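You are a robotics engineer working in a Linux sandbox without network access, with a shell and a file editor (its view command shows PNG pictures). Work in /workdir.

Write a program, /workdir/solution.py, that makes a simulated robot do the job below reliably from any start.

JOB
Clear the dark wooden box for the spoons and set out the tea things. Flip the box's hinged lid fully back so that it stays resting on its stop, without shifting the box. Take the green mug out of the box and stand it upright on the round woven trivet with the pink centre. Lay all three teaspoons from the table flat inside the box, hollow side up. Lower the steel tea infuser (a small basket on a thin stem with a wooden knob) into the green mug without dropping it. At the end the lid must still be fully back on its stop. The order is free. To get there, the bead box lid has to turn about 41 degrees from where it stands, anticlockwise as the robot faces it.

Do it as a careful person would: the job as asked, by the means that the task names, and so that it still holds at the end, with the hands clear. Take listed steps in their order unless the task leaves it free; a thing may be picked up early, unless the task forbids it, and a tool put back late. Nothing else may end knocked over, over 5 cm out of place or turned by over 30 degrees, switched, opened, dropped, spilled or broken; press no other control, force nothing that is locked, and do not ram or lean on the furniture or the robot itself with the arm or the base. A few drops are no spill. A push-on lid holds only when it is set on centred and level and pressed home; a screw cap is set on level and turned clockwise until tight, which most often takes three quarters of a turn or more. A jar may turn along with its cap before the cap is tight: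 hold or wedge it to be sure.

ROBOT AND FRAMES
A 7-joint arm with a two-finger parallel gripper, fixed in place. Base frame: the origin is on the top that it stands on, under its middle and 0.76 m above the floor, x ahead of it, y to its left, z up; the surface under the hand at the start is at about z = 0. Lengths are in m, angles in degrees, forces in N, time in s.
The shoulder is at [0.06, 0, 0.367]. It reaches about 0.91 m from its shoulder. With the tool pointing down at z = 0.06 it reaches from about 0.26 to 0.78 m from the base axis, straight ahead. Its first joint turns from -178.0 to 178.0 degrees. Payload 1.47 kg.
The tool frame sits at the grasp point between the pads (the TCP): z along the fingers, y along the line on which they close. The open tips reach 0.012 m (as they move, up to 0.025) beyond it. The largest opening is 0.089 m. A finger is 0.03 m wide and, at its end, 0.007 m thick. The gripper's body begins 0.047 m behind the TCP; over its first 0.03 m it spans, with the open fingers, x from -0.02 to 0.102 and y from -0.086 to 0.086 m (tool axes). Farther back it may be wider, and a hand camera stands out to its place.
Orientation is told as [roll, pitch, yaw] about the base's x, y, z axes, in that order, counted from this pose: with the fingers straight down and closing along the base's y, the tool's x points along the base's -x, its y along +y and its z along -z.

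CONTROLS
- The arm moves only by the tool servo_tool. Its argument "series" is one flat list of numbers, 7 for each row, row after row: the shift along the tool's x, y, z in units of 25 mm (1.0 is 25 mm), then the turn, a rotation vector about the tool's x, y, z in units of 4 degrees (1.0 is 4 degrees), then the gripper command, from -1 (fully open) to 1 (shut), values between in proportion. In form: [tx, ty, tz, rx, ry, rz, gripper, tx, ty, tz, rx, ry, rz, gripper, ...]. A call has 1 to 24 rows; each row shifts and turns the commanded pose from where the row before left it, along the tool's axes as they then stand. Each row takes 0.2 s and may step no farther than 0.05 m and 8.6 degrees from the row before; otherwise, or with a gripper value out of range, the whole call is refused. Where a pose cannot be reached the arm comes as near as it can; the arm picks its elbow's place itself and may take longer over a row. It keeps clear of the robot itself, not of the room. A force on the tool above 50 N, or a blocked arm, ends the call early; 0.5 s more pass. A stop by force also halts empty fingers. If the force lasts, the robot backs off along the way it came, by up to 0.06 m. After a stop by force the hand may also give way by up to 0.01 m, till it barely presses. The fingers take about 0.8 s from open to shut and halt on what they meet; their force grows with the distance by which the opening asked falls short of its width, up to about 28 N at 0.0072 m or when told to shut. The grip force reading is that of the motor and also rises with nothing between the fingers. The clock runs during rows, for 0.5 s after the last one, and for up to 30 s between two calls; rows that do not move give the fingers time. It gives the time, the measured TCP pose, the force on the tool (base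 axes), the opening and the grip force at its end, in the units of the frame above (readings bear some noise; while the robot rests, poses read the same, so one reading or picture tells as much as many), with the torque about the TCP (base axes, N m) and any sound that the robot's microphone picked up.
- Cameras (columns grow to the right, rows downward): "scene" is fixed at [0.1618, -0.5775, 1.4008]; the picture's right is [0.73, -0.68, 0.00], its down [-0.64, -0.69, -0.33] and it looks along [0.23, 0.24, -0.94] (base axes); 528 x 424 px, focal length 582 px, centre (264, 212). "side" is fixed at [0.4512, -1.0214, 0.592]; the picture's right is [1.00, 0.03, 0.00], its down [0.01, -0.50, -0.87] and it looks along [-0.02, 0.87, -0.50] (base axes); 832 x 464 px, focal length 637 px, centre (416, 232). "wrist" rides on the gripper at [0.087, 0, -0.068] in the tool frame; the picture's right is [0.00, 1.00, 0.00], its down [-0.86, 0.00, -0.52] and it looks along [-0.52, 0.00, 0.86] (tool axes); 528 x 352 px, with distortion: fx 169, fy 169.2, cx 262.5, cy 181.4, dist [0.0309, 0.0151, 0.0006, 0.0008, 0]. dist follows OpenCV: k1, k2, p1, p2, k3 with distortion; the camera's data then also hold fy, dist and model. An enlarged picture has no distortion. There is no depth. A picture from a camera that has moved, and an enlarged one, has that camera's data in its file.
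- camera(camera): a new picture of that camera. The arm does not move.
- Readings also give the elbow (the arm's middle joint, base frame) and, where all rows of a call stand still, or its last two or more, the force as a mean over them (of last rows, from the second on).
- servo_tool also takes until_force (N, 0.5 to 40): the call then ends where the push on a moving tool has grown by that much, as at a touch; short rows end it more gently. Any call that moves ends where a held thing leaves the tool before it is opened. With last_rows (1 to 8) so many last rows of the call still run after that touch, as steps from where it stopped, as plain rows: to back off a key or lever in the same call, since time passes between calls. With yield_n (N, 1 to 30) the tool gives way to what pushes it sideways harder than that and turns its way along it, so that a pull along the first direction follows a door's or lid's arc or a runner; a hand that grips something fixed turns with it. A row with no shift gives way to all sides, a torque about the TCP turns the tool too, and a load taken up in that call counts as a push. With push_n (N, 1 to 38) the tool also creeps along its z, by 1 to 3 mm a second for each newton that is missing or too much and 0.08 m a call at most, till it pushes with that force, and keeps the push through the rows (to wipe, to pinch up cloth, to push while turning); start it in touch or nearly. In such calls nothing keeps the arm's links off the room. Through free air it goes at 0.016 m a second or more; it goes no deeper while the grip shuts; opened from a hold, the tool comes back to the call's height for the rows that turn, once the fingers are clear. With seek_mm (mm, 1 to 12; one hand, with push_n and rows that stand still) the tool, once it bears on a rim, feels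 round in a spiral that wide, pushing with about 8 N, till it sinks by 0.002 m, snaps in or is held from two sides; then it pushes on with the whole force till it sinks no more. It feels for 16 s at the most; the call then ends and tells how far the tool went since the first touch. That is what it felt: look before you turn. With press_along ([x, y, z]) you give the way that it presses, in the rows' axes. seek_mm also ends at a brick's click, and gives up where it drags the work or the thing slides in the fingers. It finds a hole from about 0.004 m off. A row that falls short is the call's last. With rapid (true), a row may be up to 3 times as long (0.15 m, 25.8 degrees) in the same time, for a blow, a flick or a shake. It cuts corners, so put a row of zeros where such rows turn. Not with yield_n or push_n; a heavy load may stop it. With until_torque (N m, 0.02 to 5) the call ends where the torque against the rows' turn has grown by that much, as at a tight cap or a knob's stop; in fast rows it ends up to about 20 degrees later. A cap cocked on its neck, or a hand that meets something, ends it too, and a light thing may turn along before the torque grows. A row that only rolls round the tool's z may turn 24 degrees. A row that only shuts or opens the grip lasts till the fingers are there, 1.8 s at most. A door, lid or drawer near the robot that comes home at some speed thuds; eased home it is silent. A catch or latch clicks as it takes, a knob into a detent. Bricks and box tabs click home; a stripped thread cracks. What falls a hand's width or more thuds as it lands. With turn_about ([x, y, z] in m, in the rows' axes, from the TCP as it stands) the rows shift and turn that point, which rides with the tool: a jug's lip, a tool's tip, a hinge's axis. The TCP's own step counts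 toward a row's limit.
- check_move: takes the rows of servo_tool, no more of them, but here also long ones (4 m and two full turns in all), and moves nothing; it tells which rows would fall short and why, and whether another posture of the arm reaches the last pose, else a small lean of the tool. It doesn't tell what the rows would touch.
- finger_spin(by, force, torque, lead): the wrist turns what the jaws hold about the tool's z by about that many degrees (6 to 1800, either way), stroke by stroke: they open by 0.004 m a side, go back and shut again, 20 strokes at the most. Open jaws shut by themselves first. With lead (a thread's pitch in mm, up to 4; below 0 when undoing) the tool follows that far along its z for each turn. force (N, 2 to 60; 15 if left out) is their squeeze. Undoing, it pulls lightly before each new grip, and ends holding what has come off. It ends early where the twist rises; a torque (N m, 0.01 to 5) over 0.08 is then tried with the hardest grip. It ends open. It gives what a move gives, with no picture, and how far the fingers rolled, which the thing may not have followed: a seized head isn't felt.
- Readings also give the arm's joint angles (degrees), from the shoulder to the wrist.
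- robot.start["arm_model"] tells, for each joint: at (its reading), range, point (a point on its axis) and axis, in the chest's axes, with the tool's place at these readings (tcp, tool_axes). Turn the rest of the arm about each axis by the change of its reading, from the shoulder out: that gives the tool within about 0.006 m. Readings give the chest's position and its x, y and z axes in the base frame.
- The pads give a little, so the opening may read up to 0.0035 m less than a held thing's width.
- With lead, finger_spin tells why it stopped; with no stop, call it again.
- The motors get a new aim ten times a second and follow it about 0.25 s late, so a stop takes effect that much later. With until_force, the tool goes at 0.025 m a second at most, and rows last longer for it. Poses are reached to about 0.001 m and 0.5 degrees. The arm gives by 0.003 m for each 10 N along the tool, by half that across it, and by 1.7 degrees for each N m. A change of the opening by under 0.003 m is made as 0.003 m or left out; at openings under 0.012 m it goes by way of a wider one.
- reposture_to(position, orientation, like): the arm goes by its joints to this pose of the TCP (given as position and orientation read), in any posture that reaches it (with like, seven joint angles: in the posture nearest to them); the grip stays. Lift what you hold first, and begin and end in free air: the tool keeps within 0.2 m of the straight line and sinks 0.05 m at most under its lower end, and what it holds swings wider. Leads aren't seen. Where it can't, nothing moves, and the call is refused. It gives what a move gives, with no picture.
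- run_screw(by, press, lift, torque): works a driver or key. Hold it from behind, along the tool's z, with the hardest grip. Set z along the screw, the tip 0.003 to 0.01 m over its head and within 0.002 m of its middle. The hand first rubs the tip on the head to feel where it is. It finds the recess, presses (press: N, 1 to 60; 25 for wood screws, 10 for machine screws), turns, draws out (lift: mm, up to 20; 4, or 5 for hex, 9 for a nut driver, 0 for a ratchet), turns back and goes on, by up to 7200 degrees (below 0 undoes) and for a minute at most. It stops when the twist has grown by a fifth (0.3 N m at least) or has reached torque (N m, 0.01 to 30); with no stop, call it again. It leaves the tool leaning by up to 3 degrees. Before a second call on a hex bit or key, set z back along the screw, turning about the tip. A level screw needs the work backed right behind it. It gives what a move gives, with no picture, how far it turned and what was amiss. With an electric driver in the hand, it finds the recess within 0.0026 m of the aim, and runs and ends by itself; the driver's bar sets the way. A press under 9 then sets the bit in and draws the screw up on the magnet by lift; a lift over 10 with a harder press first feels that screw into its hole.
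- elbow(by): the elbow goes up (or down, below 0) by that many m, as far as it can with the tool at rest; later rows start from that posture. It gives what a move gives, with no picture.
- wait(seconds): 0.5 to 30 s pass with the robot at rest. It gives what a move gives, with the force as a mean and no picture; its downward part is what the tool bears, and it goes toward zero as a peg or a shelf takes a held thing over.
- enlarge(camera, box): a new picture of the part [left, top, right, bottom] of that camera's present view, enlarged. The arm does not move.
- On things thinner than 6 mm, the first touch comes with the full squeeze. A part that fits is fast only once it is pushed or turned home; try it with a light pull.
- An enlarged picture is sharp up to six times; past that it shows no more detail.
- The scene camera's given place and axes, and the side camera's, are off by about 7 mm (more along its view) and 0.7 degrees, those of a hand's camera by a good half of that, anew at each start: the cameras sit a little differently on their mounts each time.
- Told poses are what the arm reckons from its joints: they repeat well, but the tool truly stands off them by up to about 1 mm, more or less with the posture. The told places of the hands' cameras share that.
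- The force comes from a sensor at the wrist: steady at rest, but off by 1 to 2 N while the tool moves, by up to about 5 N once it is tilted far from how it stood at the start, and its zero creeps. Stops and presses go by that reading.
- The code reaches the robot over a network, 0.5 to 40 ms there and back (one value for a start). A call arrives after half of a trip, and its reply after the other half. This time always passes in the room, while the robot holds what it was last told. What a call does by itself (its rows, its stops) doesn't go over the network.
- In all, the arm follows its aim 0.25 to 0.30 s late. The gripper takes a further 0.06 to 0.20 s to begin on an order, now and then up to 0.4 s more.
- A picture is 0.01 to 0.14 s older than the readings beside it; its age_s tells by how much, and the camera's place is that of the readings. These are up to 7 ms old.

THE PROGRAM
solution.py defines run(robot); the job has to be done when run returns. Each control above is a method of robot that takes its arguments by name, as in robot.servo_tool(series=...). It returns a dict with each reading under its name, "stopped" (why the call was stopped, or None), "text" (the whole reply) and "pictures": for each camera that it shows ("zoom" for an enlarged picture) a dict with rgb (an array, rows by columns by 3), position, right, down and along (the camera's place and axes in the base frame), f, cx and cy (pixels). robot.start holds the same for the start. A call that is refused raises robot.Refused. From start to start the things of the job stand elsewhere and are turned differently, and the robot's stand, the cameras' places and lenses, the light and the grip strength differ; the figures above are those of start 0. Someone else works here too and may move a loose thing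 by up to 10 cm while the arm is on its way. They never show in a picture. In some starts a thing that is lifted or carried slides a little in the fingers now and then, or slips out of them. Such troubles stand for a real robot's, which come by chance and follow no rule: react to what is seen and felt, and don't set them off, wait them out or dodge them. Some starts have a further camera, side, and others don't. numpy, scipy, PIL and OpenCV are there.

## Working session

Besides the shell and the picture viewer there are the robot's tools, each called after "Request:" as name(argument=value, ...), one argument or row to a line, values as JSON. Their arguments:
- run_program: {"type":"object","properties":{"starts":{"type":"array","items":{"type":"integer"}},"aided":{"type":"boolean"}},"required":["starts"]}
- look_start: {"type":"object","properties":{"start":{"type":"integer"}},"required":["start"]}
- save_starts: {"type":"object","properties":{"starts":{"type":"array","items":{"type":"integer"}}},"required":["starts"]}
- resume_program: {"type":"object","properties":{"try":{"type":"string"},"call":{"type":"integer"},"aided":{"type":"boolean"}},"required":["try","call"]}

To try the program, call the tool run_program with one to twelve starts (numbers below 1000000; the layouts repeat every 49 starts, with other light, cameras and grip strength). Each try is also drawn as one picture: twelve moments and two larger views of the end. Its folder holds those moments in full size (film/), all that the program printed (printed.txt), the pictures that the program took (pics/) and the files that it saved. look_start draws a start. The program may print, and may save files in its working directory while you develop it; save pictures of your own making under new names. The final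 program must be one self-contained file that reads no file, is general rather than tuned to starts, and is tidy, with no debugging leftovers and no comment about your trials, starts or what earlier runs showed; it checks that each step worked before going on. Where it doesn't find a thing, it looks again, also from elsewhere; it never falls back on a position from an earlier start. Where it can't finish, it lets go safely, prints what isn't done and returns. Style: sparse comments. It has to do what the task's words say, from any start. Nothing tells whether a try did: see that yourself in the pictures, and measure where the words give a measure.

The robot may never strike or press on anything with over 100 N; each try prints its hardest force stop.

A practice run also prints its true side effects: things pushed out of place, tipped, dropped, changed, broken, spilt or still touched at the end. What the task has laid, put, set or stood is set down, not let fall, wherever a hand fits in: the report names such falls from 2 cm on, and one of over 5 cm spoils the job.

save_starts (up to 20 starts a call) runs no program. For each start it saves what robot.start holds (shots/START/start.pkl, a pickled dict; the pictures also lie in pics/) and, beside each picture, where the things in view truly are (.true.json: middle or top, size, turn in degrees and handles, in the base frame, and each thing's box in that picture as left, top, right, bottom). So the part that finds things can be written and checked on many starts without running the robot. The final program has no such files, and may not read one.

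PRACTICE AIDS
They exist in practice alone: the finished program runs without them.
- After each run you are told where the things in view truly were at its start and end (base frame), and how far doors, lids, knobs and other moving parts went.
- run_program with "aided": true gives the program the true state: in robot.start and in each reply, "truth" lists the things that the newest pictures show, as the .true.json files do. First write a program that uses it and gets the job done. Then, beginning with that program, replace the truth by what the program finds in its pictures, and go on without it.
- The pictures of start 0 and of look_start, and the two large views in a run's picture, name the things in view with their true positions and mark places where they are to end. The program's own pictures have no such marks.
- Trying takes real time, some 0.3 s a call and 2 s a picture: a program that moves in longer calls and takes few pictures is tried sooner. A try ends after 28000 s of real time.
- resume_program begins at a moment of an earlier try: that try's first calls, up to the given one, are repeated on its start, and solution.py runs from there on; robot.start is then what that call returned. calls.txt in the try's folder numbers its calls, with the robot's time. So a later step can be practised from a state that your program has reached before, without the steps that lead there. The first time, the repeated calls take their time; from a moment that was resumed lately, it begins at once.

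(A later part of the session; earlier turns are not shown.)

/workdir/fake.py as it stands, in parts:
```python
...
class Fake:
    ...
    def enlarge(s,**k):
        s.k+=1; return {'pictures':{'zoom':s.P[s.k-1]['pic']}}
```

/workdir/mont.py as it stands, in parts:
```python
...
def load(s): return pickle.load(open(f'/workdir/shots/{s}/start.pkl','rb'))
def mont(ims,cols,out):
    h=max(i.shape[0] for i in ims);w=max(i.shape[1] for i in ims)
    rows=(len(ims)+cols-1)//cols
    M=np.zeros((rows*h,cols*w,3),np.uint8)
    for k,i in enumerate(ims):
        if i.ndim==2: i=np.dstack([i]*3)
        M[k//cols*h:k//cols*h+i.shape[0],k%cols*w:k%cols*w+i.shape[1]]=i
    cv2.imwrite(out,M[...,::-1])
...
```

```bash
cd /workdir && cat src/c_arm.py
```

```text
# ---------------------------------------------------------------- the arm

class Setback(Exception):
    """A step cannot go on as planned."""


def station(pose):
    """A tool pose as reach, bearing, height, heading off the bearing, tilt and roll."""
    p, R = pose
    heading, tilt, roll = Rot.from_matrix(R @ aim(0)).as_euler('ZYX', degrees=True)
    return np.array([apart(p, SHOULDER), bearing(p), p[2], wrap(heading - bearing(p)), -tilt, roll])


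def pose_at(s):
    return polar(*s[:3]), aim(s[1] + s[3], s[4], s[5])


def raised(s, z):
    """The station lifted to z, and kept out of where the elbow would have to fold past its end."""
    return np.r_[max(s[0], 0.24), s[1], max(s[2], z), s[3:]]


def angle_between(a, b):
    return np.degrees(Rot.from_matrix(a.T @ b).magnitude())


def eased(length, angle, step):
    """Fractions of a move for successive rows, starting and ending gently."""
    count = int(1.5 * max(length / step, angle / 7)) + 1
    t = np.arange(1, count + 1) / count
    return t * t * (3 - 2 * t)


def sweep(stations, step):
    """Tool poses through the stations, curving round the base."""
    poses = []
    for a, b in zip(stations, stations[1:]):
        d = np.abs(b - a)
        length = np.linalg.norm([d[0], np.radians(d[1]) * max(a[0], b[0]), d[2]])
        angle = abs(b[1] + b[3] - a[1] - a[3]) + np.hypot(d[4], d[5])
        if length > 0.001 or angle > 0.5:
            poses += [pose_at(a + (b - a) * t) for t in eased(length, angle, step)]
    return poses


class Arm:
    FLIP = np.diag([-1.0, 1.0, -1.0])

    def __init__(self, robot):
        self.robot, self.opening, self.mount = robot, FULL_GAP, np.zeros(6)
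        self.load = None
        self.take(robot.start)
        self.lens = robot.start['pictures']['wrist']
        self.eye = (self.lens['position'] - self.p) @ self.R
        self.lens_axes = camera_axes(self.lens) @ self.R

    def take(self, reply):
        self.p, self.R = np.array(reply['position'], float), turn('xyz', reply['orientation']) @ self.FLIP
        self.gap, self.joints = reply['finger_gap'], reply['joint angles']
        return reply.get('stopped')

    @property
    def pose(self):
        return self.p, self.R

    def points(self):
        hand = hand_points(round(self.gap, 3))
        return hand if self.load is None else np.concatenate([hand, self.load])

    def series(self, poses):
        rows = []
        for (p, R), (q, S) in zip([self.pose] + poses, poses):
            spin = Rot.from_matrix(R.T @ S).as_rotvec(degrees=True)
            rows += [*((q - p) @ R / 0.025), *(spin / 4), 1 - 2 * self.opening / FULL_GAP]
        return [float(x) for x in rows]

    def follow(self, poses, touch=None):
        """Go through the poses. With touch (N), stop at a contact and tell whether there was one."""
        options = {'until_force': touch} if touch else {}
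        # Low and close to the base the wrist is bent backward; it needs the elbow up to unbend the right way.
        if self.joints[5] < 0 and 15 < abs(self.joints[4]) < 90 and any(p[2] > self.p[2] + 0.02 for p, _ in poses):
            self.take(self.robot.elbow(by=0.05))
        for i in range(0, len(poses), 24):
            part = poses[i:i + 24]
            stopped = self.take(self.robot.servo_tool(series=self.series(part), **options))
            touched = bool(touch and stopped and 'force' in stopped)
            if self.load is not None and stopped and not touched:
                self.take(self.robot.wait(seconds=1))
            if self.load is not None and self.gap < EMPTY_GAP:
                self.load = None
                raise Setback('the thing slipped out of the fingers')
            if touched:
                return True
            if stopped:
                raise Setback(f'the arm was stopped: {stopped}')
            if np.linalg.norm(self.p - part[-1][0]) > 0.009 or angle_between(self.R, part[-1][1]) > 4:
                raise Setback('the arm fell short of its aim')
        return False

    def line(self, pose, step=0.02, touch=None):
        shift, spin = pose[0] - self.p, Rot.from_matrix(self.R.T @ pose[1]).as_rotvec()
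        length, angle = np.linalg.norm(shift), np.degrees(np.linalg.norm(spin))
        count = int(max(length / step, angle / 5)) + 1
        parts = np.arange(1, count + 1) / count if touch else eased(length, angle, step)
        return self.follow([(self.p + shift * t, self.R @ Rot.from_rotvec(spin * t).as_matrix()) for t in parts], touch)

    def jump(self, pose):
        """Go by the joints, high above the table, into the posture with the elbow straight up."""
        s = station(pose)
        orientation = Rot.from_matrix(pose[1] @ self.FLIP).as_euler('xyz', degrees=True)
        self.take(self.robot.reposture_to(position=pose[0].tolist(), orientation=orientation.tolist(),
                                          like=[float(s[1]), 15, 0, 115, 0, 55, float(-s[3])]))

    def grip(self, opening):
        self.opening = opening
        self.take(self.robot.servo_tool(series=self.series([self.pose]) * 2))

    def reaches(self, poses):
        way = [pose_at(s) for s in np.linspace(station(self.pose), station(poses[0]), 5)[1:-1]]
        return 'every row is in reach' in self.robot.check_move(series=self.series(way + poses))['text']

    def look(self, point=None, radius=0.0):
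        """An enlarged picture of what is within radius of the point, or of all the table in view."""
        height, width = self.lens['rgb'].shape[:2]
        size, middle = np.array([width, height]) * 2 / 3, np.array([width / 2, height / 3])
        if point is not None:
            q = self.lens_axes @ ((point - self.p) @ self.R - self.eye)
            depth = max(q[2], 0.05)
            size = np.array([width, height]) * np.clip(2 * radius * self.lens['f'] / depth / height, 0.3, 1)
            middle = [self.lens['cx'], self.lens['cy']] + self.lens['f'] * q[:2] / depth
        corner = np.clip(middle - size / 2, 0, [width, height] - size)
        box = [int(c) for c in (*corner, *(corner + size))]
        picture = self.robot.enlarge(camera='wrist', box=box)['pictures']['zoom']
        in_the_way = [s.corners() for s in finger_solids(self.gap)] + ([] if self.load is None else [self.load])
        return View(picture, self.mount, [self.p + points @ self.R.T for points in in_the_way])
```

```bash
cd /workdir && python -c "
import cv2, mont, numpy as np
d='runs/040_start405/'
ims=[cv2.resize(cv2.imread(d+'pics/%03d_zoom.png'%k)[...,::-1],(600,400)) for k in (81,92,191,194,197,201,209,221,225)]
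mont.mont(ims,3,'v/a.png')
ims=[cv2.resize(cv2.imread(d+'film/'+f)[...,::-1][0:200,120:400],(700,500),interpolation=cv2.INTER_CUBIC) for f in ('00_0s.png','04_80s.png','07_154s.png','11_288s.png')]
print(cv2.imread(d+'film/00_0s.png').shape)
mont.mont(ims,2,'v/b.png')
"; cat mont.py
```

```text
(400, 640, 3)
import pickle,sys,numpy as np,cv2
def load(s): return pickle.load(open(f'/workdir/shots/{s}/start.pkl','rb'))
def mont(ims,cols,out):
    h=max(i.shape[0] for i in ims);w=max(i.shape[1] for i in ims)
    rows=(len(ims)+cols-1)//cols
    M=np.zeros((rows*h,cols*w,3),np.uint8)
    for k,i in enumerate(ims):
        if i.ndim==2: i=np.dstack([i]*3)
        M[k//cols*h:k//cols*h+i.shape[0],k%cols*w:k%cols*w+i.shape[1]]=i
    cv2.imwrite(out,M[...,::-1])
if __name__=='__main__':
    cam=sys.argv[1]; ss=[int(a) for a in sys.argv[3:]]
    ims=[]
    for s in ss:
        i=load(s)['pictures'][cam]['rgb'].copy()
        cv2.putText(i,str(s),(5,20),0,.7,(255,255,0),2); ims.append(i)
    mont(ims,int(sys.argv[2]),'/workdir/v/m.png')
```

View /workdir/v/a.png

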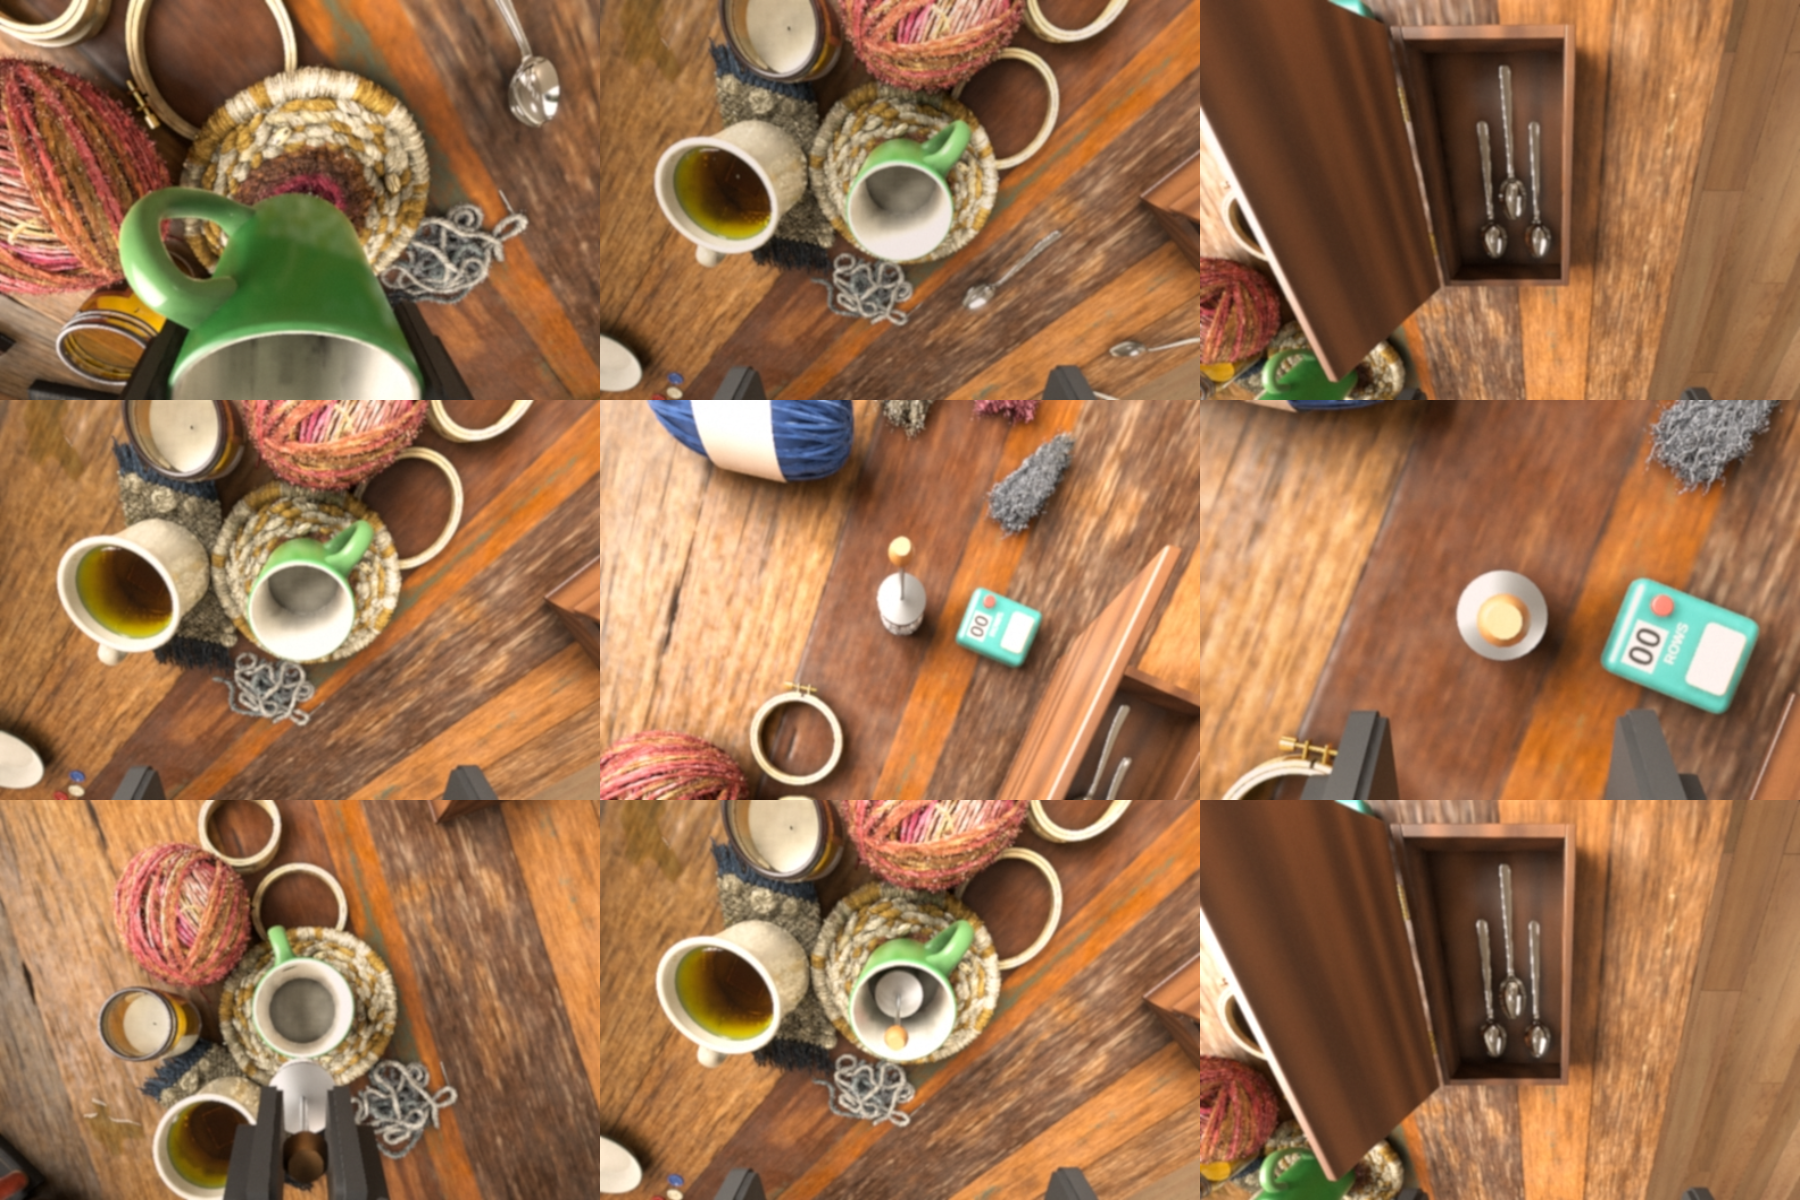

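View /workdir/v/b.png

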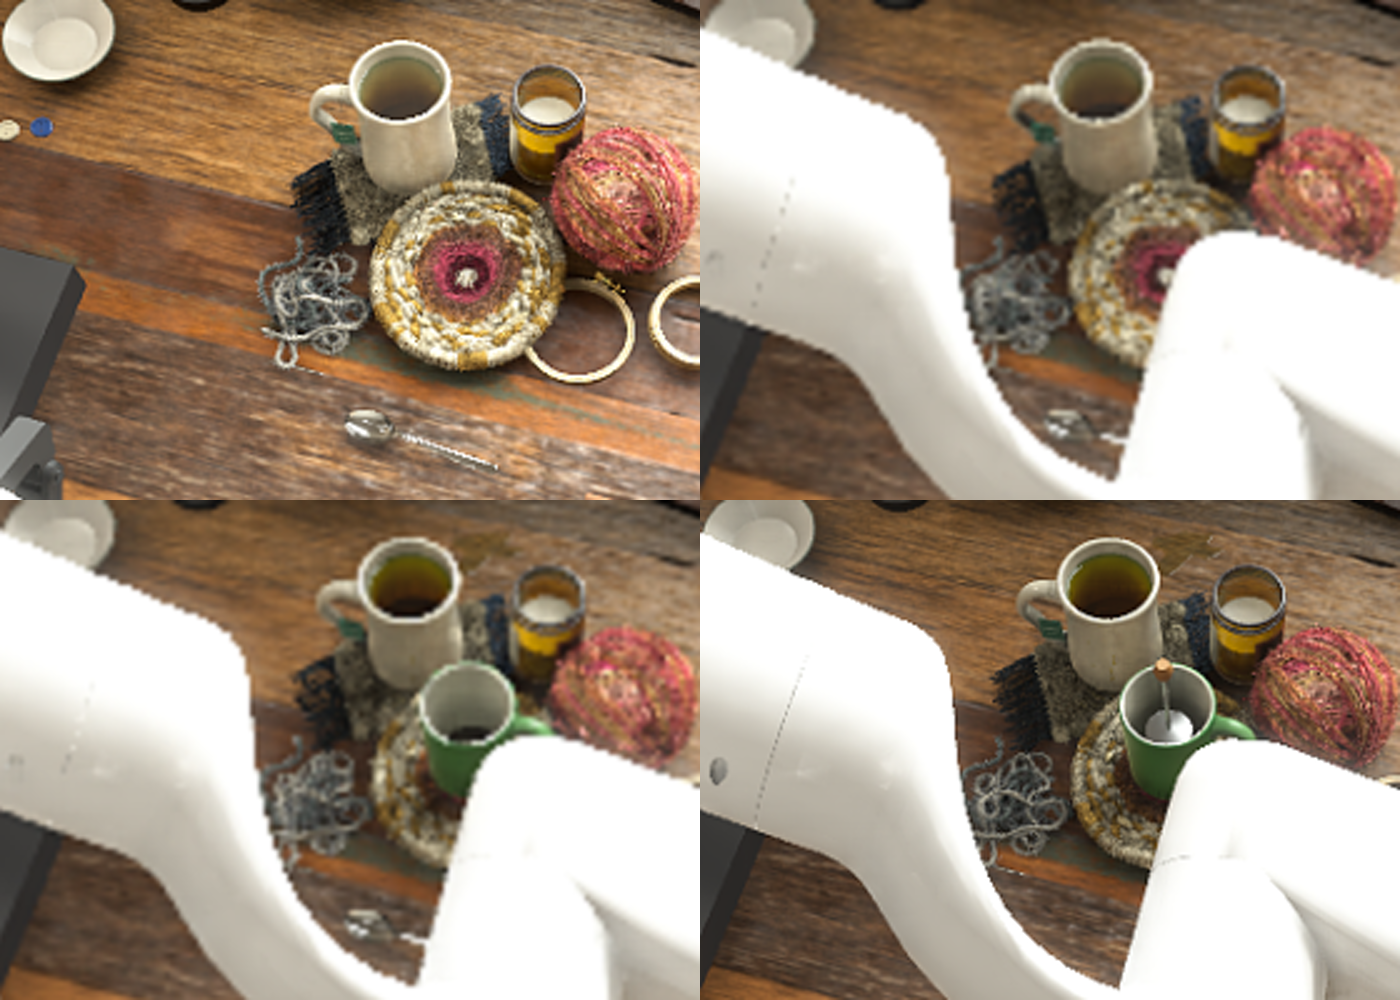

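```bash
cd /workdir && cat cl.py; cat runs/040_start405/pics/081_zoom.json; echo; ls shots | head -70 | tr '\n' ' '; python - <<'E'
import json
t=json.load(open('shots/13/pics/000_scene.true.json'))
for o in (t if isinstance(t,list) else t.get('things',t)): print(o)
E
```

```text
import json,glob,os,sys
from PIL import Image
from lib import *
def files(run): return sorted(glob.glob(f'/workdir/runs/{run}/pics/*_zoom.png'),key=lambda f:int(os.path.basename(f).split('_')[0]))
def cview(f,mount=np.zeros(6)):
    d=json.load(open(f[:-4]+'.json')); d['rgb']=np.array(Image.open(f).convert('RGB')); return View(d,mount)
if __name__=='__main__':
    run=sys.argv[1]
    for k in range(int(sys.argv[2]),int(sys.argv[3])):
        f=files(run)[k]; v=cview(f); c=v.on_plane(np.array([0.5,0.5])*v.rgb.shape[1::-1],0)
        print(k,os.path.basename(f),'eye',v.eye.round(3),[(p.round(3).tolist(),round(s,2)) for p,s in find_spoons(v,c,0.15) if s>0.55])
{"position": [0.5037, 0.2836, 0.2138], "right": [-0.6788, -0.7343, -0.0028], "down": [-0.63, 0.5803, 0.5161], "along": [-0.3774, 0.3521, -0.8565], "f": 247.3, "cx": 256.4, "cy": 213.2, "age_s": 0.129}
0 1 10 11 12 13 14 15 16 17 18 19 2 20 21 22 23 24 25 26 27 28 29 3 30 31 32 33 34 35 36 37 38 39 4 40 41 42 43 44 45 46 47 48 49 5 50 51 52 53 54 55 56 57 58 59 6 7 8 9 {'name': 'bead box lid', 'centre': [0.7, 0.105, 0.124], 'handles': [[0.7, 0.067, 0.185]], 'moves': 'turns', 'axis': [-1.0, 0.0, 0.0], 'pivot': [0.7, 0.142, 0.055], 'now': 58.6, 'shut_open': [0.0, 100.0], 'box': [323, 197, 466, 237]}
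{'name': 'mug', 'centre': [0.698, 0.075, 0.054], 'size': [0.116, 0.078, 0.095], 'yaw': 0.0, 'tilt': 0, 'foot_top_z': [0.006, 0.101], 'handles': [[0.751, 0.075, 0.061]], 'box': [345, 228, 412, 263]}
{'name': 'round weaving', 'centre': [0.437, 0.336, 0.021], 'size': [0.174, 0.188, 0.023], 'yaw': 0.0, 'tilt': 0, 'foot_top_z': [0.009, 0.033], 'box': [209, 66, 295, 153]}
{'name': 'teaspoon', 'centre': [0.505, -0.071, 0.007], 'size': [0.14, 0.029, 0.014], 'yaw': 138.0, 'tilt': 0, 'foot_top_z': [0.0, 0.014], 'handles': [[0.52, -0.084, 0.007]], 'box': [243, 284, 296, 340]}
{'name': 'bead box', 'top': [0.7, 0.07, 0.006], 'size': [0.2, 0.12], 'yaw': 0.0}
{'name': 'teaspoon', 'centre': [0.395, -0.087, 0.007], 'size': [0.14, 0.029, 0.014], 'yaw': 99.0, 'tilt': 0, 'foot_top_z': [0.0, 0.014], 'handles': [[0.398, -0.106, 0.007]], 'box': [202, 279, 217, 354]}
{'name': 'teaspoon', 'centre': [0.441, 0.172, 0.007], 'size': [0.14, 0.029, 0.014], 'yaw': 176.0, 'tilt': 0, 'foot_top_z': [0.0, 0.014], 'handles': [[0.46, 0.171, 0.007]], 'box': [213, 177, 281, 195]}
{'name': 'filled tea infuser', 'centre': [0.792, 0.293, 0.07], 'size': [0.04, 0.04, 0.14], 'yaw': -169.0, 'tilt': 0, 'foot_top_z': [0.0, 0.14], 'box': [412, 114, 447, 153]}
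{'name': 'tea bag tag', 'centre': [0.302, 0.418, 0.063], 'moves': 'turns', 'axis': [-0.09, 1.0, -0.03], 'pivot': [0.301, 0.425, 0.098], 'now': 1.2, 'shut_open': [-35.0, 35.0], 'box': [182, 49, 194, 62]}
{'name': 'cream mug', 'centre': [0.332, 0.444, 0.061], 'size': [0.126, 0.087, 0.108], 'yaw': 0.0, 'tilt': 2, 'foot_top_z': [0.004, 0.117], 'box': [171, 14, 237, 80]}
{'name': 'blue-grey yarn', 'centre': [0.284, 0.286, 0.005], 'corners': [[0.295, 0.332, 0.002], [0.273, 0.339, 0.002], [0.283, 0.251, 0.006], [0.312, 0.256, 0.007]], 'top_z': 0.012, 'box': [161, 104, 190, 147]}
{'name': 'long speckled yarn', 'centre': [0.311, 0.286, 0.006], 'corners': [[0.326, 0.332, 0.002], [0.28, 0.297, 0.008], [0.287, 0.258, 0.017], [0.344, 0.24, 0.002]], 'top_z': 0.018, 'box': [170, 109, 206, 156]}
{'name': 'thick speckled yarn', 'centre': [0.304, 0.26, 0.007], 'corners': [[0.271, 0.295, 0.002], [0.272, 0.241, 0.003], [0.306, 0.212, 0.004], [0.356, 0.284, 0.006]], 'top_z': 0.017, 'box': [167, 123, 213, 165]}
{'name': 'charcoal yarn', 'centre': [0.309, 0.277, 0.004], 'corners': [[0.314, 0.304, 0.005], [0.278, 0.27, 0.002], [0.317, 0.254, 0.005], [0.343, 0.283, 0.006]], 'top_z': 0.01, 'box': [171, 120, 205, 147]}
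{'name': 'short speckled yarn', 'centre': [0.323, 0.284, 0.005], 'corners': [[0.334, 0.31, 0.002], [0.301, 0.295, 0.008], [0.301, 0.266, 0.006], [0.36, 0.278, 0.002]], 'top_z': 0.011, 'box': [182, 120, 214, 140]}
{'name': 'slate yarn', 'centre': [0.309, 0.271, 0.003], 'corners': [[0.283, 0.291, 0.002], [0.273, 0.264, 0.007], [0.339, 0.245, 0.002], [0.348, 0.268, 0.002]], 'top_z': 0.01, 'box': [167, 125, 207, 151]}
```

```bash
cd /workdir && cat src/a_head.py
```

```text
"""Open the box, set the mug on the trivet, lay the spoons in the box, lower the infuser into the mug."""
import itertools
from collections import Counter, namedtuple
from contextlib import suppress
from functools import lru_cache

import cv2
import numpy as np
from scipy.ndimage import maximum_filter, uniform_filter1d
from scipy.optimize import least_squares
from scipy.spatial.transform import Rotation as Rot

# Sizes in m, angles in degrees. The box's x runs along its hinge, which is on its +y side.
BOX_HALF = np.array([0.11, 0.07])
BOX_WALL, BOX_RIM, BOX_FLOOR = 0.008, 0.055, 0.006
HINGE = np.array([0.0, 0.072, BOX_RIM])
LID_LENGTH, LID_THICK, LID_AJAR, LID_STOP = 0.154, 0.007, 59.0, 100.0
MUG_RADIUS, MUG_HEIGHT = 0.039, 0.095
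TRIVET_TOP = 0.023
BASKET_RADIUS, BASKET_TOP = 0.02, 0.045
KNOB_RADIUS, KNOB_HEIGHT = 0.0076, 0.131
FULL_GAP, EMPTY_GAP = 0.0888, 0.0018
LOOK_HEIGHT = 0.3
SHOULDER = np.array([0.06, 0.0])
UP = np.array([0.0, 0.0, 1.0])


# ---------------------------------------------------------------- geometry

def wrap(angle):
    return (angle + 180) % 360 - 180


def turn(axis, angle):
    return Rot.from_euler(axis, angle, degrees=True).as_matrix()


def at(place, z):
    return np.array([place[0], place[1], z], float)


def apart(a, b):
    return float(np.hypot(a[0] - b[0], a[1] - b[1]))


def bearing(place):
    return np.degrees(np.arctan2(place[1] - SHOULDER[1], place[0] - SHOULDER[0]))


def polar(reach, angle, z):
    return at(SHOULDER, z) + turn('z', angle)[:, 0] * reach


def aim(heading, tilt=0.0, roll=0.0):
    """Tool axes: the camera on the heading's side, the fingers leaning ahead by tilt and left by roll."""
    return turn('ZYX', [heading, -tilt, roll]) @ np.diag([1.0, -1.0, -1.0])


def placed(poses, points):
    """Model points (M, 3) put at N poses of x, y and yaw: (N, M, 3)."""
    poses = np.atleast_2d(poses)
    c, s = np.cos(np.radians(poses[:, 2:3])), np.sin(np.radians(poses[:, 2:3]))
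    x, y, z = np.asarray(points, float).T
    return np.stack([poses[:, :1] + c * x - s * y, poses[:, 1:2] + s * x + c * y, z + 0 * c], -1)


def local(pose, point):
    return turn('z', -pose[2]) @ (np.asarray(point, float) - at(pose, 0))


def arc(a, b, z, start=0, end=360, count=25, x=0.0):
    t = np.radians(np.linspace(start, end, count))
    return np.stack([x + a * np.cos(t), b * np.sin(t), z + 0 * t], -1)


def pieces(line):
    return np.stack([line[:-1], line[1:]], 1)


def straight(a, b, step=0.012):
    a, b = np.array(a, float), np.array(b, float)
    return pieces(np.linspace(a, b, int(np.linalg.norm(b - a) / step) + 2))


class Solid(namedtuple('Solid', 'centre axes half round', defaults=[False])):
    """A block, or a cylinder about its z."""

    def moved(self, pose):
        return self._replace(centre=placed(pose, [self.centre])[0, 0], axes=turn('z', pose[2]) @ self.axes)

    def distance(self, points):
        q = (points - self.centre) @ self.axes
        if self.round:
            q = np.stack([np.hypot(q[..., 0], q[..., 1]), 0 * q[..., 1], q[..., 2]], -1)
        d = np.abs(q) - self.half
        return np.linalg.norm(np.maximum(d, 0), axis=-1) + np.minimum(d.max(-1), 0)

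    def hides(self, points, eye):
        a, b = (points - self.centre) @ self.axes, (eye - points) @ self.axes + 1e-12
        half = self.half * ([0.9, 0.9, 1] if self.round else 1) - 0.0007
        t = np.sort([(-half - a) / b, (half - a) / b], axis=0)
        return np.maximum(t[0].max(-1), 0) < np.minimum(t[1].min(-1), 1)

    def corners(self):
        return self.centre + (np.array(list(itertools.product((-1, 1), repeat=3))) * self.half) @ self.axes.T

    def edges(self):
        c = self.corners()
        return np.concatenate([straight(c[i], c[i | bit]) for i in range(8) for bit in (1, 2, 4) if not i & bit])

    def skin(self, step=0.012):
        q = np.stack(np.meshgrid(*[np.linspace(-1, 1, int(2 * h / step) + 2) for h in self.half]), -1).reshape(-1, 3)
        q = q[np.abs(q).max(1) == 1]
        if self.round:
            q[:, :2] /= np.maximum(np.hypot(q[:, :1], q[:, 1:2]), 1)
        return self.centre + (q * self.half) @ self.axes.T


def block(low, high):
    low, high = np.array(low, float), np.array(high, float)
    return Solid((low + high) / 2, np.eye(3), np.abs(high - low) / 2)


def cylinder(place, radius, low, high):
    return Solid(at(place, (low + high) / 2), np.eye(3), np.array([radius, radius, (high - low) / 2]), True)


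def lid_axes(angle):
    """In the box's frame: along the hinge, from the free edge to the hinge, and out of the lid's top."""
    return turn('x', -angle)


def lid_solid(angle):
    half = np.array([BOX_HALF[0], LID_LENGTH / 2, LID_THICK / 2])
    return Solid(HINGE + lid_axes(angle) @ (half * [0, -1, 1]), lid_axes(angle), half)


def wall_solids():
    x, y = BOX_HALF
    return [block([-x, s * y, 0], [x, s * (y - BOX_WALL), BOX_RIM]) for s in (1, -1)] + \
           [block([s * x, -y, 0], [s * (x - BOX_WALL), y, BOX_RIM]) for s in (1, -1)]


def mug_solids(pose, foot):
    handle = block([0.03, -0.008, foot + 0.02], [0.078, 0.008, foot + 0.088])
    return [cylinder(pose, MUG_RADIUS, foot, foot + MUG_HEIGHT), handle.moved(pose)]


def infuser_solids(place, foot=0.0):
    return [cylinder(place, BASKET_RADIUS, foot, foot + BASKET_TOP), cylinder(place, 0.01, foot, foot + 0.14)]


def spoon_solids(pose, z=0.0):
    bowls = [cylinder((x, 0), r, z, z + 0.01) for x, r in ((0.036, 0.0125), (0.047, 0.0145), (0.059, 0.011))]
    return [s.moved(pose) for s in bowls + [block([-0.07, -0.004, z], [0.024, 0.004, z + 0.014])]]


def tip_length(gap):
    """How far the fingertips reach beyond the TCP."""
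    return np.interp(gap, [0.0, 0.04, 0.065, FULL_GAP], [0.025, 0.025, 0.021, 0.012])


def finger_solids(gap):
    tip, inner = tip_length(gap), gap / 2
    shapes = [(0.007, tip, tip - 0.012), (0.014, tip - 0.012, tip - 0.043)]
    return [block([-0.0155, s * inner, a], [0.0155, s * (inner + thick), b]) for thick, a, b in shapes for s in (1, -1)]


@lru_cache
def hand_points(gap):
    """Points on the fingers, knuckles, body, camera and wrist, in the tool's frame."""
    tip, wide = tip_length(gap), gap / FULL_GAP
    bends = [(gap / 2 + 0.021, tip - 0.0455), (gap / 2 + 0.0535 - 0.01 * wide, tip - 0.063 - 0.016 * wide),
             (0.05, -0.09)]
    links = [np.linspace([x, s * a[0], a[1]], [x, s * b[0], b[1]], 8)
             for a, b in zip(bends, bends[1:]) for x in (-0.009, 0.009) for s in (1, -1)]
    body = [block([-0.025, -0.053, -0.047], [0.037, 0.053, -0.145]),
            block([-0.056, -0.018, -0.075], [-0.03, 0.018, -0.12]),
            block([0.072, -0.045, -0.06], [0.112, 0.045, -0.1]),
            cylinder((0, 0), 0.05, -0.26, -0.145)]
    return np.concatenate(links + [s.skin(0.008) for s in finger_solids(gap)] + [s.skin(0.016) for s in body])


def clearance(poses, points, solids):
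    """For each tool pose, the least distance from the points that ride on the tool to the solids."""
    cloud = np.array([p + points @ R.T for p, R in poses])
    return np.min([s.distance(cloud).min(1) for s in solids], 0)


def backed(pose, by):
    return pose[0] - pose[1][:, 2] * by, pose[1]


def approach_clearance(pose, length, points, solids):
    return clearance([backed(pose, by) for by in np.linspace(0, length, 6)], points, solids).min()
```

View /workdir/runs/040_start405/film/05_99s.png

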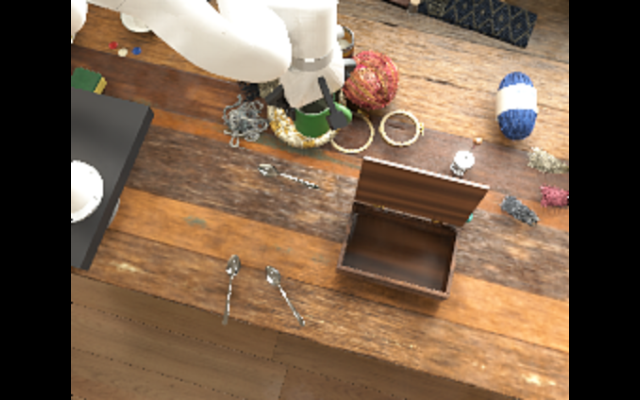

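```bash
cd /workdir && cat > solution.py <<'E'
import numpy as np
def run(robot):
    print({k: v for k, v in robot.start.items() if k in ('clock', 'position', 'orientation', 'force', 'finger_gap', 'stopped', 'joint angles', 'elbow')})
    r = robot.enlarge(camera='scene', box=[130, 0, 340, 170])
    for o in r.get('truth', []):
        if o['name'] in ('mug', 'cream mug', 'round weaving', 'tea bag tag'):
            print(o)
    try:
        r = robot.camera(camera='side')
    except Exception as e:
        print(e)
E
```

```text
(no output)
```

Request:
resume_program(
  try="040_start405",
  call=65,
  aided=true,
)

```text
start 405: the program ran to its end; ended at 102 s after 2 calls; force stops 0; side effects: green mug is still touched; picture: runs/041_start405/film.png
truly, at the start (base frame, m): bead box lid middle [0.7, 0.105, 0.124], turned to 58.6 degrees (shut 0.0, open 100.0); mug middle [0.698, 0.075, 0.054], turned 0.0 degrees; round weaving middle [0.437, 0.336, 0.021], turned 0.0 degrees; teaspoon middle [0.505, -0.071, 0.007], turned 138.0 degrees; bead box top [0.7, 0.07, 0.006], turned 0.0 degrees; teaspoon middle [0.395, -0.087, 0.007], turned 99.0 degrees; teaspoon middle [0.441, 0.172, 0.007], turned 176.0 degrees; filled tea infuser middle [0.792, 0.293, 0.07], turned -169.0 degrees
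truly, at the end (base frame, m): bead box lid middle [0.7, 0.159, 0.132], turned to 100.0 degrees (shut 0.0, open 100.0); mug middle [0.458, 0.343, 0.117], turned 0.0 degrees; round weaving middle [0.437, 0.336, 0.021], turned 0.0 degrees; teaspoon middle [0.505, -0.071, 0.007], turned 138.0 degrees; bead box top [0.7, 0.07, 0.006], turned 0.0 degrees; teaspoon middle [0.395, -0.087, 0.007], turned 99.0 degrees; teaspoon middle [0.441, 0.172, 0.007], turned 176.0 degrees; filled tea infuser middle [0.792, 0.293, 0.07], turned -169.0 degrees; cream mug middle [0.332, 0.444, 0.061], turned 0.0 degrees; coral yarn ball middle [0.558, 0.422, 0.056], turned 0.0 degrees; tea bag tag middle [0.302, 0.418, 0.063], turned to 1.2 degrees (shut -35.0, open 35.0); ten-centimetre embroidery hoop middle [0.545, 0.312, 0.005], turned 159.0 degrees; ten-centimetre embroidery hoop outer ring middle [0.546, 0.316, 0.005], turned 159.0 degrees; amber jar candle middle [0.471, 0.484, 0.044], turned -11.0 degrees; ten-centimetre embroidery hoop screw middle [0.559, 0.367, 0.005], turned to 0.0 degrees (shut 0.0, open 360.0); fringed mug rug middle [0.354, 0.431, 0.005], turned 41.0 degrees
truly, parts that move: bead box lid turns from 0 (shut) to 100 (open) degrees: 58.6 at the start, 58.6 to 100 on the way, 100 at the end; tea bag tag turns from -35 (shut) to 35 (open) degrees: 1.2 at the start, 1.2 to 1.2 on the way, 1.2 at the end; count key slides from 0 (shut) to 3 (open) mm: -0 at the start, -0 to -0 on the way, -0 at the end; red clear key slides from 0 (shut) to 3 (open) mm: -0 at the start, -0 to -0 on the way, -0 at the end; ten-centimetre embroidery hoop screw turns from 0 (shut) to 360 (open) degrees: 0 at the start, 0 to 0 on the way, 0 at the end
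{'stopped': None, 'clock': 102.0, 'position': [0.44, 0.3425, 0.146], 'orientation': [-0.1, 0.1, 137.2], 'force': [-0.2, -0.2, -2.7], 'finger_gap': 0.0788, 'joint angles': [37.3, 23.3, 4.9, 119.0, -3.3, 37.7, 87.1], 'elbow': [0.187, 0.1031, 0.616]}
{'name': 'mug', 'centre': [0.458, 0.343, 0.117], 'size': [0.116, 0.078, 0.095], 'yaw': 0.0, 'tilt': 0, 'foot_top_z': [0.069, 0.165], 'handles': [[0.511, 0.343, 0.125]]}
{'name': 'round weaving', 'centre': [0.437, 0.336, 0.021], 'size': [0.174, 0.188, 0.023], 'yaw': 0.0, 'tilt': 0, 'foot_top_z': [0.009, 0.033]}
{'name': 'cream mug', 'centre': [0.332, 0.444, 0.061], 'size': [0.126, 0.087, 0.108], 'yaw': 0.0, 'tilt': 2, 'foot_top_z': [0.004, 0.117]}
{'name': 'tea bag tag', 'centre': [0.302, 0.418, 0.063], 'moves': 'turns', 'axis': [-0.09, 1.0, -0.03], 'pivot': [0.301, 0.425, 0.098], 'now': 1.2, 'shut_open': [-35.0, 35.0]}
```

Request:
resume_program(
  try="040_start405",
  call=69,
  aided=true,
)

```text
start 405: the program ran to its end; ended at 108 s after 2 calls; force stops 0; side effects: something was spilt; picture: runs/042_start405/film.png
truly, at the start (base frame, m): bead box lid middle [0.7, 0.105, 0.124], turned to 58.6 degrees (shut 0.0, open 100.0); mug middle [0.698, 0.075, 0.054], turned 0.0 degrees; round weaving middle [0.437, 0.336, 0.021], turned 0.0 degrees; teaspoon middle [0.505, -0.071, 0.007], turned 138.0 degrees; bead box top [0.7, 0.07, 0.006], turned 0.0 degrees; teaspoon middle [0.395, -0.087, 0.007], turned 99.0 degrees; teaspoon middle [0.441, 0.172, 0.007], turned 176.0 degrees; filled tea infuser middle [0.792, 0.293, 0.07], turned -169.0 degrees
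truly, at the end (base frame, m): bead box lid middle [0.7, 0.159, 0.132], turned to 100.0 degrees (shut 0.0, open 100.0); mug middle [0.457, 0.344, 0.071], turned 1.0 degrees; round weaving middle [0.438, 0.337, 0.019], turned -1.0 degrees; teaspoon middle [0.505, -0.071, 0.007], turned 138.0 degrees; bead box top [0.7, 0.07, 0.006], turned 0.0 degrees; teaspoon middle [0.395, -0.087, 0.007], turned 99.0 degrees; teaspoon middle [0.441, 0.172, 0.007], turned 176.0 degrees; filled tea infuser middle [0.792, 0.293, 0.07], turned -169.0 degrees; ten-centimetre embroidery hoop middle [0.545, 0.312, 0.005], turned 159.0 degrees; ten-centimetre embroidery hoop outer ring middle [0.547, 0.316, 0.005], turned 159.0 degrees; cream mug middle [0.336, 0.45, 0.06], turned -1.0 degrees; coral yarn ball middle [0.558, 0.422, 0.056], turned 0.0 degrees; ten-centimetre embroidery hoop screw middle [0.559, 0.367, 0.005], turned to 0.0 degrees (shut 0.0, open 360.0); fringed mug rug middle [0.355, 0.436, 0.003], turned 39.0 degrees; tea bag tag middle [0.306, 0.425, 0.062], turned to 0.5 degrees (shut -35.0, open 35.0); amber jar candle middle [0.471, 0.484, 0.044], turned -11.0 degrees
truly, parts that move: bead box lid turns from 0 (shut) to 100 (open) degrees: 58.6 at the start, 58.6 to 100 on the way, 100 at the end; tea bag tag turns from -35 (shut) to 35 (open) degrees: 1.2 at the start, 0.5 to 1.2 on the way, 0.5 at the end; ten-centimetre embroidery hoop screw turns from 0 (shut) to 360 (open) degrees: 0 at the start, 0 to 0 on the way, 0 at the end
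{'stopped': None, 'clock': 107.7, 'position': [0.4396, 0.3434, 0.1006], 'orientation': [0.0, 0.0, 136.8], 'force': [0.0, -0.3, 0.0], 'finger_gap': 0.0887, 'joint angles': [38.0, 29.3, 4.1, 118.8, -3.9, 32.0, 88.1], 'elbow': [0.2071, 0.1191, 0.597]}
{'name': 'mug', 'centre': [0.457, 0.344, 0.071], 'size': [0.116, 0.078, 0.095], 'yaw': 1.0, 'tilt': 1, 'foot_top_z': [0.022, 0.12], 'handles': [[0.51, 0.344, 0.08]]}
{'name': 'round weaving', 'centre': [0.438, 0.337, 0.019], 'size': [0.174, 0.188, 0.023], 'yaw': -1.0, 'tilt': 1, 'foot_top_z': [0.006, 0.033]}
{'name': 'cream mug', 'centre': [0.336, 0.45, 0.06], 'size': [0.126, 0.087, 0.108], 'yaw': -1.0, 'tilt': 0, 'foot_top_z': [0.006, 0.114]}
{'name': 'tea bag tag', 'centre': [0.306, 0.425, 0.062], 'moves': 'turns', 'axis': [-0.08, 1.0, 0.0], 'pivot': [0.306, 0.431, 0.098], 'now': 0.5, 'shut_open': [-35.0, 35.0]}
```

```bash
cd /workdir && cat > solution.py <<'E'
import numpy as np
def show(robot, r0):
    print({k: v for k, v in r0.items() if k in ('clock', 'position', 'force', 'finger_gap', 'stopped', 'wrist_torque')})
    r = robot.enlarge(camera='side', box=[200, 0, 620, 234])
    for o in r.get('truth', []):
        if o['name'] in ('mug', 'cream mug', 'round weaving', 'fringed mug rug'):
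            print('   ', o['name'], o['centre'], o.get('yaw'), o.get('tilt'), o.get('foot_top_z'))
def run(robot):
    show(robot, robot.start)
    for k in range(2):
        show(robot, robot.wait(seconds=1))
E
```

```text
(no output)
```

Request:
resume_program(
  try="040_start405",
  call=68,
  aided=true,
)

```text
start 405: the program ran to its end; ended at 110 s after 5 calls; force stops 0; side effects: green mug is still touched; something was spilt; picture: runs/043_start405/film.png
truly, at the start (base frame, m): bead box lid middle [0.7, 0.105, 0.124], turned to 58.6 degrees (shut 0.0, open 100.0); mug middle [0.698, 0.075, 0.054], turned 0.0 degrees; round weaving middle [0.437, 0.336, 0.021], turned 0.0 degrees; teaspoon middle [0.505, -0.071, 0.007], turned 138.0 degrees; bead box top [0.7, 0.07, 0.006], turned 0.0 degrees; teaspoon middle [0.395, -0.087, 0.007], turned 99.0 degrees; teaspoon middle [0.441, 0.172, 0.007], turned 176.0 degrees; filled tea infuser middle [0.792, 0.293, 0.07], turned -169.0 degrees
truly, at the end (base frame, m): bead box lid middle [0.7, 0.159, 0.132], turned to 100.0 degrees (shut 0.0, open 100.0); mug middle [0.457, 0.344, 0.072], turned 0.0 degrees; round weaving middle [0.438, 0.337, 0.019], turned -1.0 degrees; teaspoon middle [0.505, -0.071, 0.007], turned 138.0 degrees; bead box top [0.7, 0.07, 0.006], turned 0.0 degrees; teaspoon middle [0.395, -0.087, 0.007], turned 99.0 degrees; teaspoon middle [0.441, 0.172, 0.007], turned 176.0 degrees; filled tea infuser middle [0.792, 0.293, 0.07], turned -169.0 degrees; ten-centimetre embroidery hoop middle [0.545, 0.312, 0.005], turned 159.0 degrees; ten-centimetre embroidery hoop outer ring middle [0.547, 0.316, 0.005], turned 159.0 degrees; cream mug middle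 [0.336, 0.45, 0.06], turned -1.0 degrees; coral yarn ball middle [0.558, 0.422, 0.056], turned 0.0 degrees; ten-centimetre embroidery hoop screw middle [0.559, 0.367, 0.005], turned to 0.0 degrees (shut 0.0, open 360.0); fringed mug rug middle [0.355, 0.436, 0.003], turned 39.0 degrees; tea bag tag middle [0.306, 0.425, 0.062], turned to 0.5 degrees (shut -35.0, open 35.0); amber jar candle middle [0.471, 0.484, 0.044], turned -11.0 degrees
truly, parts that move: bead box lid turns from 0 (shut) to 100 (open) degrees: 58.6 at the start, 58.6 to 100 on the way, 100 at the end; tea bag tag turns from -35 (shut) to 35 (open) degrees: 1.2 at the start, 0.5 to 1.2 on the way, 0.5 at the end; ten-centimetre embroidery hoop screw turns from 0 (shut) to 360 (open) degrees: 0 at the start, 0 to 0 on the way, 0 at the end
{'stopped': "stopped in row 9: the force on the tool changed by as much as was asked; the commanded pose now lies on the row's line, as far along as the tool got", 'clock': 106.6, 'position': [0.4395, 0.3433, 0.1005], 'force': [-0.1, -0.3, -2.9], 'wrist_torque': [0.04, 0.02, 0.0], 'finger_gap': 0.0788}
    mug [0.457, 0.344, 0.072] 0.0 0 [0.024, 0.119]
    round weaving [0.438, 0.337, 0.019] -1.0 2 [0.005, 0.034]
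    cream mug [0.336, 0.45, 0.06] -1.0 0 [0.006, 0.114]
    fringed mug rug [0.355, 0.436, 0.003] 39.0 0 [0.0, 0.006]
{'stopped': None, 'clock': 108.1, 'position': [0.4396, 0.3435, 0.1007], 'force': [0.0, -0.1, -2.9], 'wrist_torque': [0.01, 0.03, 0.0], 'finger_gap': 0.0788}
    mug [0.457, 0.344, 0.072] 0.0 0 [0.024, 0.119]
    round weaving [0.438, 0.337, 0.019] -1.0 2 [0.004, 0.035]
    cream mug [0.336, 0.45, 0.06] -1.0 0 [0.006, 0.114]
    fringed mug rug [0.355, 0.436, 0.003] 39.0 0 [0.0, 0.006]
{'stopped': None, 'clock': 109.7, 'position': [0.4396, 0.3435, 0.1007], 'force': [-0.1, -0.2, -2.8], 'wrist_torque': [0.02, 0.02, 0.0], 'finger_gap': 0.0788}
    mug [0.457, 0.344, 0.072] 0.0 0 [0.024, 0.119]
    round weaving [0.438, 0.337, 0.019] -1.0 2 [0.004, 0.035]
    cream mug [0.336, 0.45, 0.06] -1.0 0 [0.006, 0.114]
    fringed mug rug [0.355, 0.436, 0.003] 39.0 0 [0.0, 0.006]
```

```bash
cd /workdir && cp final_039.py solution.py && cat > creamshift.py <<'E'
import glob, json, os, sys, cv2, numpy as np
def shift(a, b, box, pad=8):
    l, t, r, bt = box
    T = a[t:bt, l:r]; S = b[max(t-pad,0):bt+pad, l-pad:r+pad]
    k = 4
    T = cv2.resize(T, None, fx=k, fy=k, interpolation=cv2.INTER_CUBIC); S = cv2.resize(S, None, fx=k, fy=k, interpolation=cv2.INTER_CUBIC)
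    m = cv2.matchTemplate(S, T, cv2.TM_CCOEFF_NORMED)
    _, v, _, p = cv2.minMaxLoc(m)
    return np.array([p[0]/k - pad, p[1]/k - min(pad, t)]), v
for d in sorted(glob.glob('runs/0[2-9]*_start*')):
    if d[5:8] < sys.argv[1]: continue
    fs = sorted(glob.glob(d + '/film/*.png'))
    if len(fs) < 12: continue
    s = int(d.split('start')[1])
    t = json.load(open(f'shots/{s%49}/pics/000_scene.true.json'))
    t = t if isinstance(t, list) else t['things']
    c = [o for o in t if o['name'] == 'cream mug']
    if not c: print(d, 'no cream mug'); continue
    a, b = cv2.imread(fs[0]), cv2.imread(fs[-1])
    k = 400 / 424; x0 = (640 - 528 * k) / 2
    l, tp, r, bt = c[0]['box']
    box = [int(x0 + l * k), int(tp * k), int(x0 + r * k), int((tp + 0.62 * (bt - tp)) * k)]
    try:
        sh, v = shift(a, b, box)
        print(d[5:], s % 49, sh, round(v, 2), fs[-1][-8:], c[0]['centre'], c[0]['tilt'])
    except Exception as e: print(d, 'err')
E
python creamshift.py 030
```

```text
030_start290 45 [0.25 0.  ] 0.71 232s.png [0.332, 0.444, 0.061] 2
runs/031_start269 no cream mug
runs/032_start250 no cream mug
runs/032_start259 no cream mug
runs/032_start266 no cream mug
runs/032_start278 no cream mug
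runs/032_start286 no cream mug
032_start290 45 [0. 0.] 0.72 278s.png [0.332, 0.444, 0.061] 2
runs/033_start259 no cream mug
runs/033_start266 no cream mug
runs/033_start269 no cream mug
runs/033_start293 no cream mug
runs/034_start299 no cream mug
runs/034_start300 no cream mug
runs/034_start308 no cream mug
runs/034_start314 no cream mug
runs/034_start315 no cream mug
runs/034_start318 no cream mug
runs/034_start327 no cream mug
runs/034_start328 no cream mug
runs/034_start329 no cream mug
runs/034_start335 no cream mug
034_start339 45 [0. 0.] 0.98 290s.png [0.332, 0.444, 0.061] 2
runs/034_start342 no cream mug
runs/035_start318 no cream mug
runs/035_start335 no cream mug
runs/036_start335 no cream mug
runs/037_start335 no cream mug
runs/038_start308 no cream mug
runs/038_start314 no cream mug
runs/038_start335 no cream mug
runs/039_start344 no cream mug
runs/039_start346 no cream mug
runs/039_start351 no cream mug
runs/039_start353 no cream mug
runs/039_start357 no cream mug
runs/039_start360 no cream mug
runs/039_start366 no cream mug
039_start371 28 [0. 0.] 0.99 355s.png [0.332, 0.444, 0.061] 2
runs/039_start377 no cream mug
runs/039_start380 no cream mug
runs/039_start384 no cream mug
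runs/039_start387 no cream mug
runs/040_start394 no cream mug
040_start396 4 [0.5  0.25] 0.92 288s.png [0.332, 0.444, 0.061] 2
040_start399 7 [0. 0.] 1.0 284s.png [0.332, 0.444, 0.061] 2
runs/040_start401 no cream mug
runs/040_start403 no cream mug
runs/040_start404 no cream mug
040_start405 13 [ 3.25 -1.  ] 0.91 288s.png [0.332, 0.444, 0.061] 2
040_start407 15 [0. 0.] 0.41 295s.png [0.332, 0.444, 0.061] 2
runs/040_start408 no cream mug
040_start410 18 [1.5  0.75] 0.91 287s.png [0.332, 0.444, 0.061] 2
runs/040_start411 no cream mug
runs/040_start414 no cream mug
041_start405 13 [8.   7.75] 0.03 102s.png [0.332, 0.444, 0.061] 2
042_start405 13 [ 8. -6.] 0.78 108s.png [0.332, 0.444, 0.061] 2
043_start405 13 [ 8. -6.] 0.79 110s.png [0.332, 0.444, 0.061] 2
```

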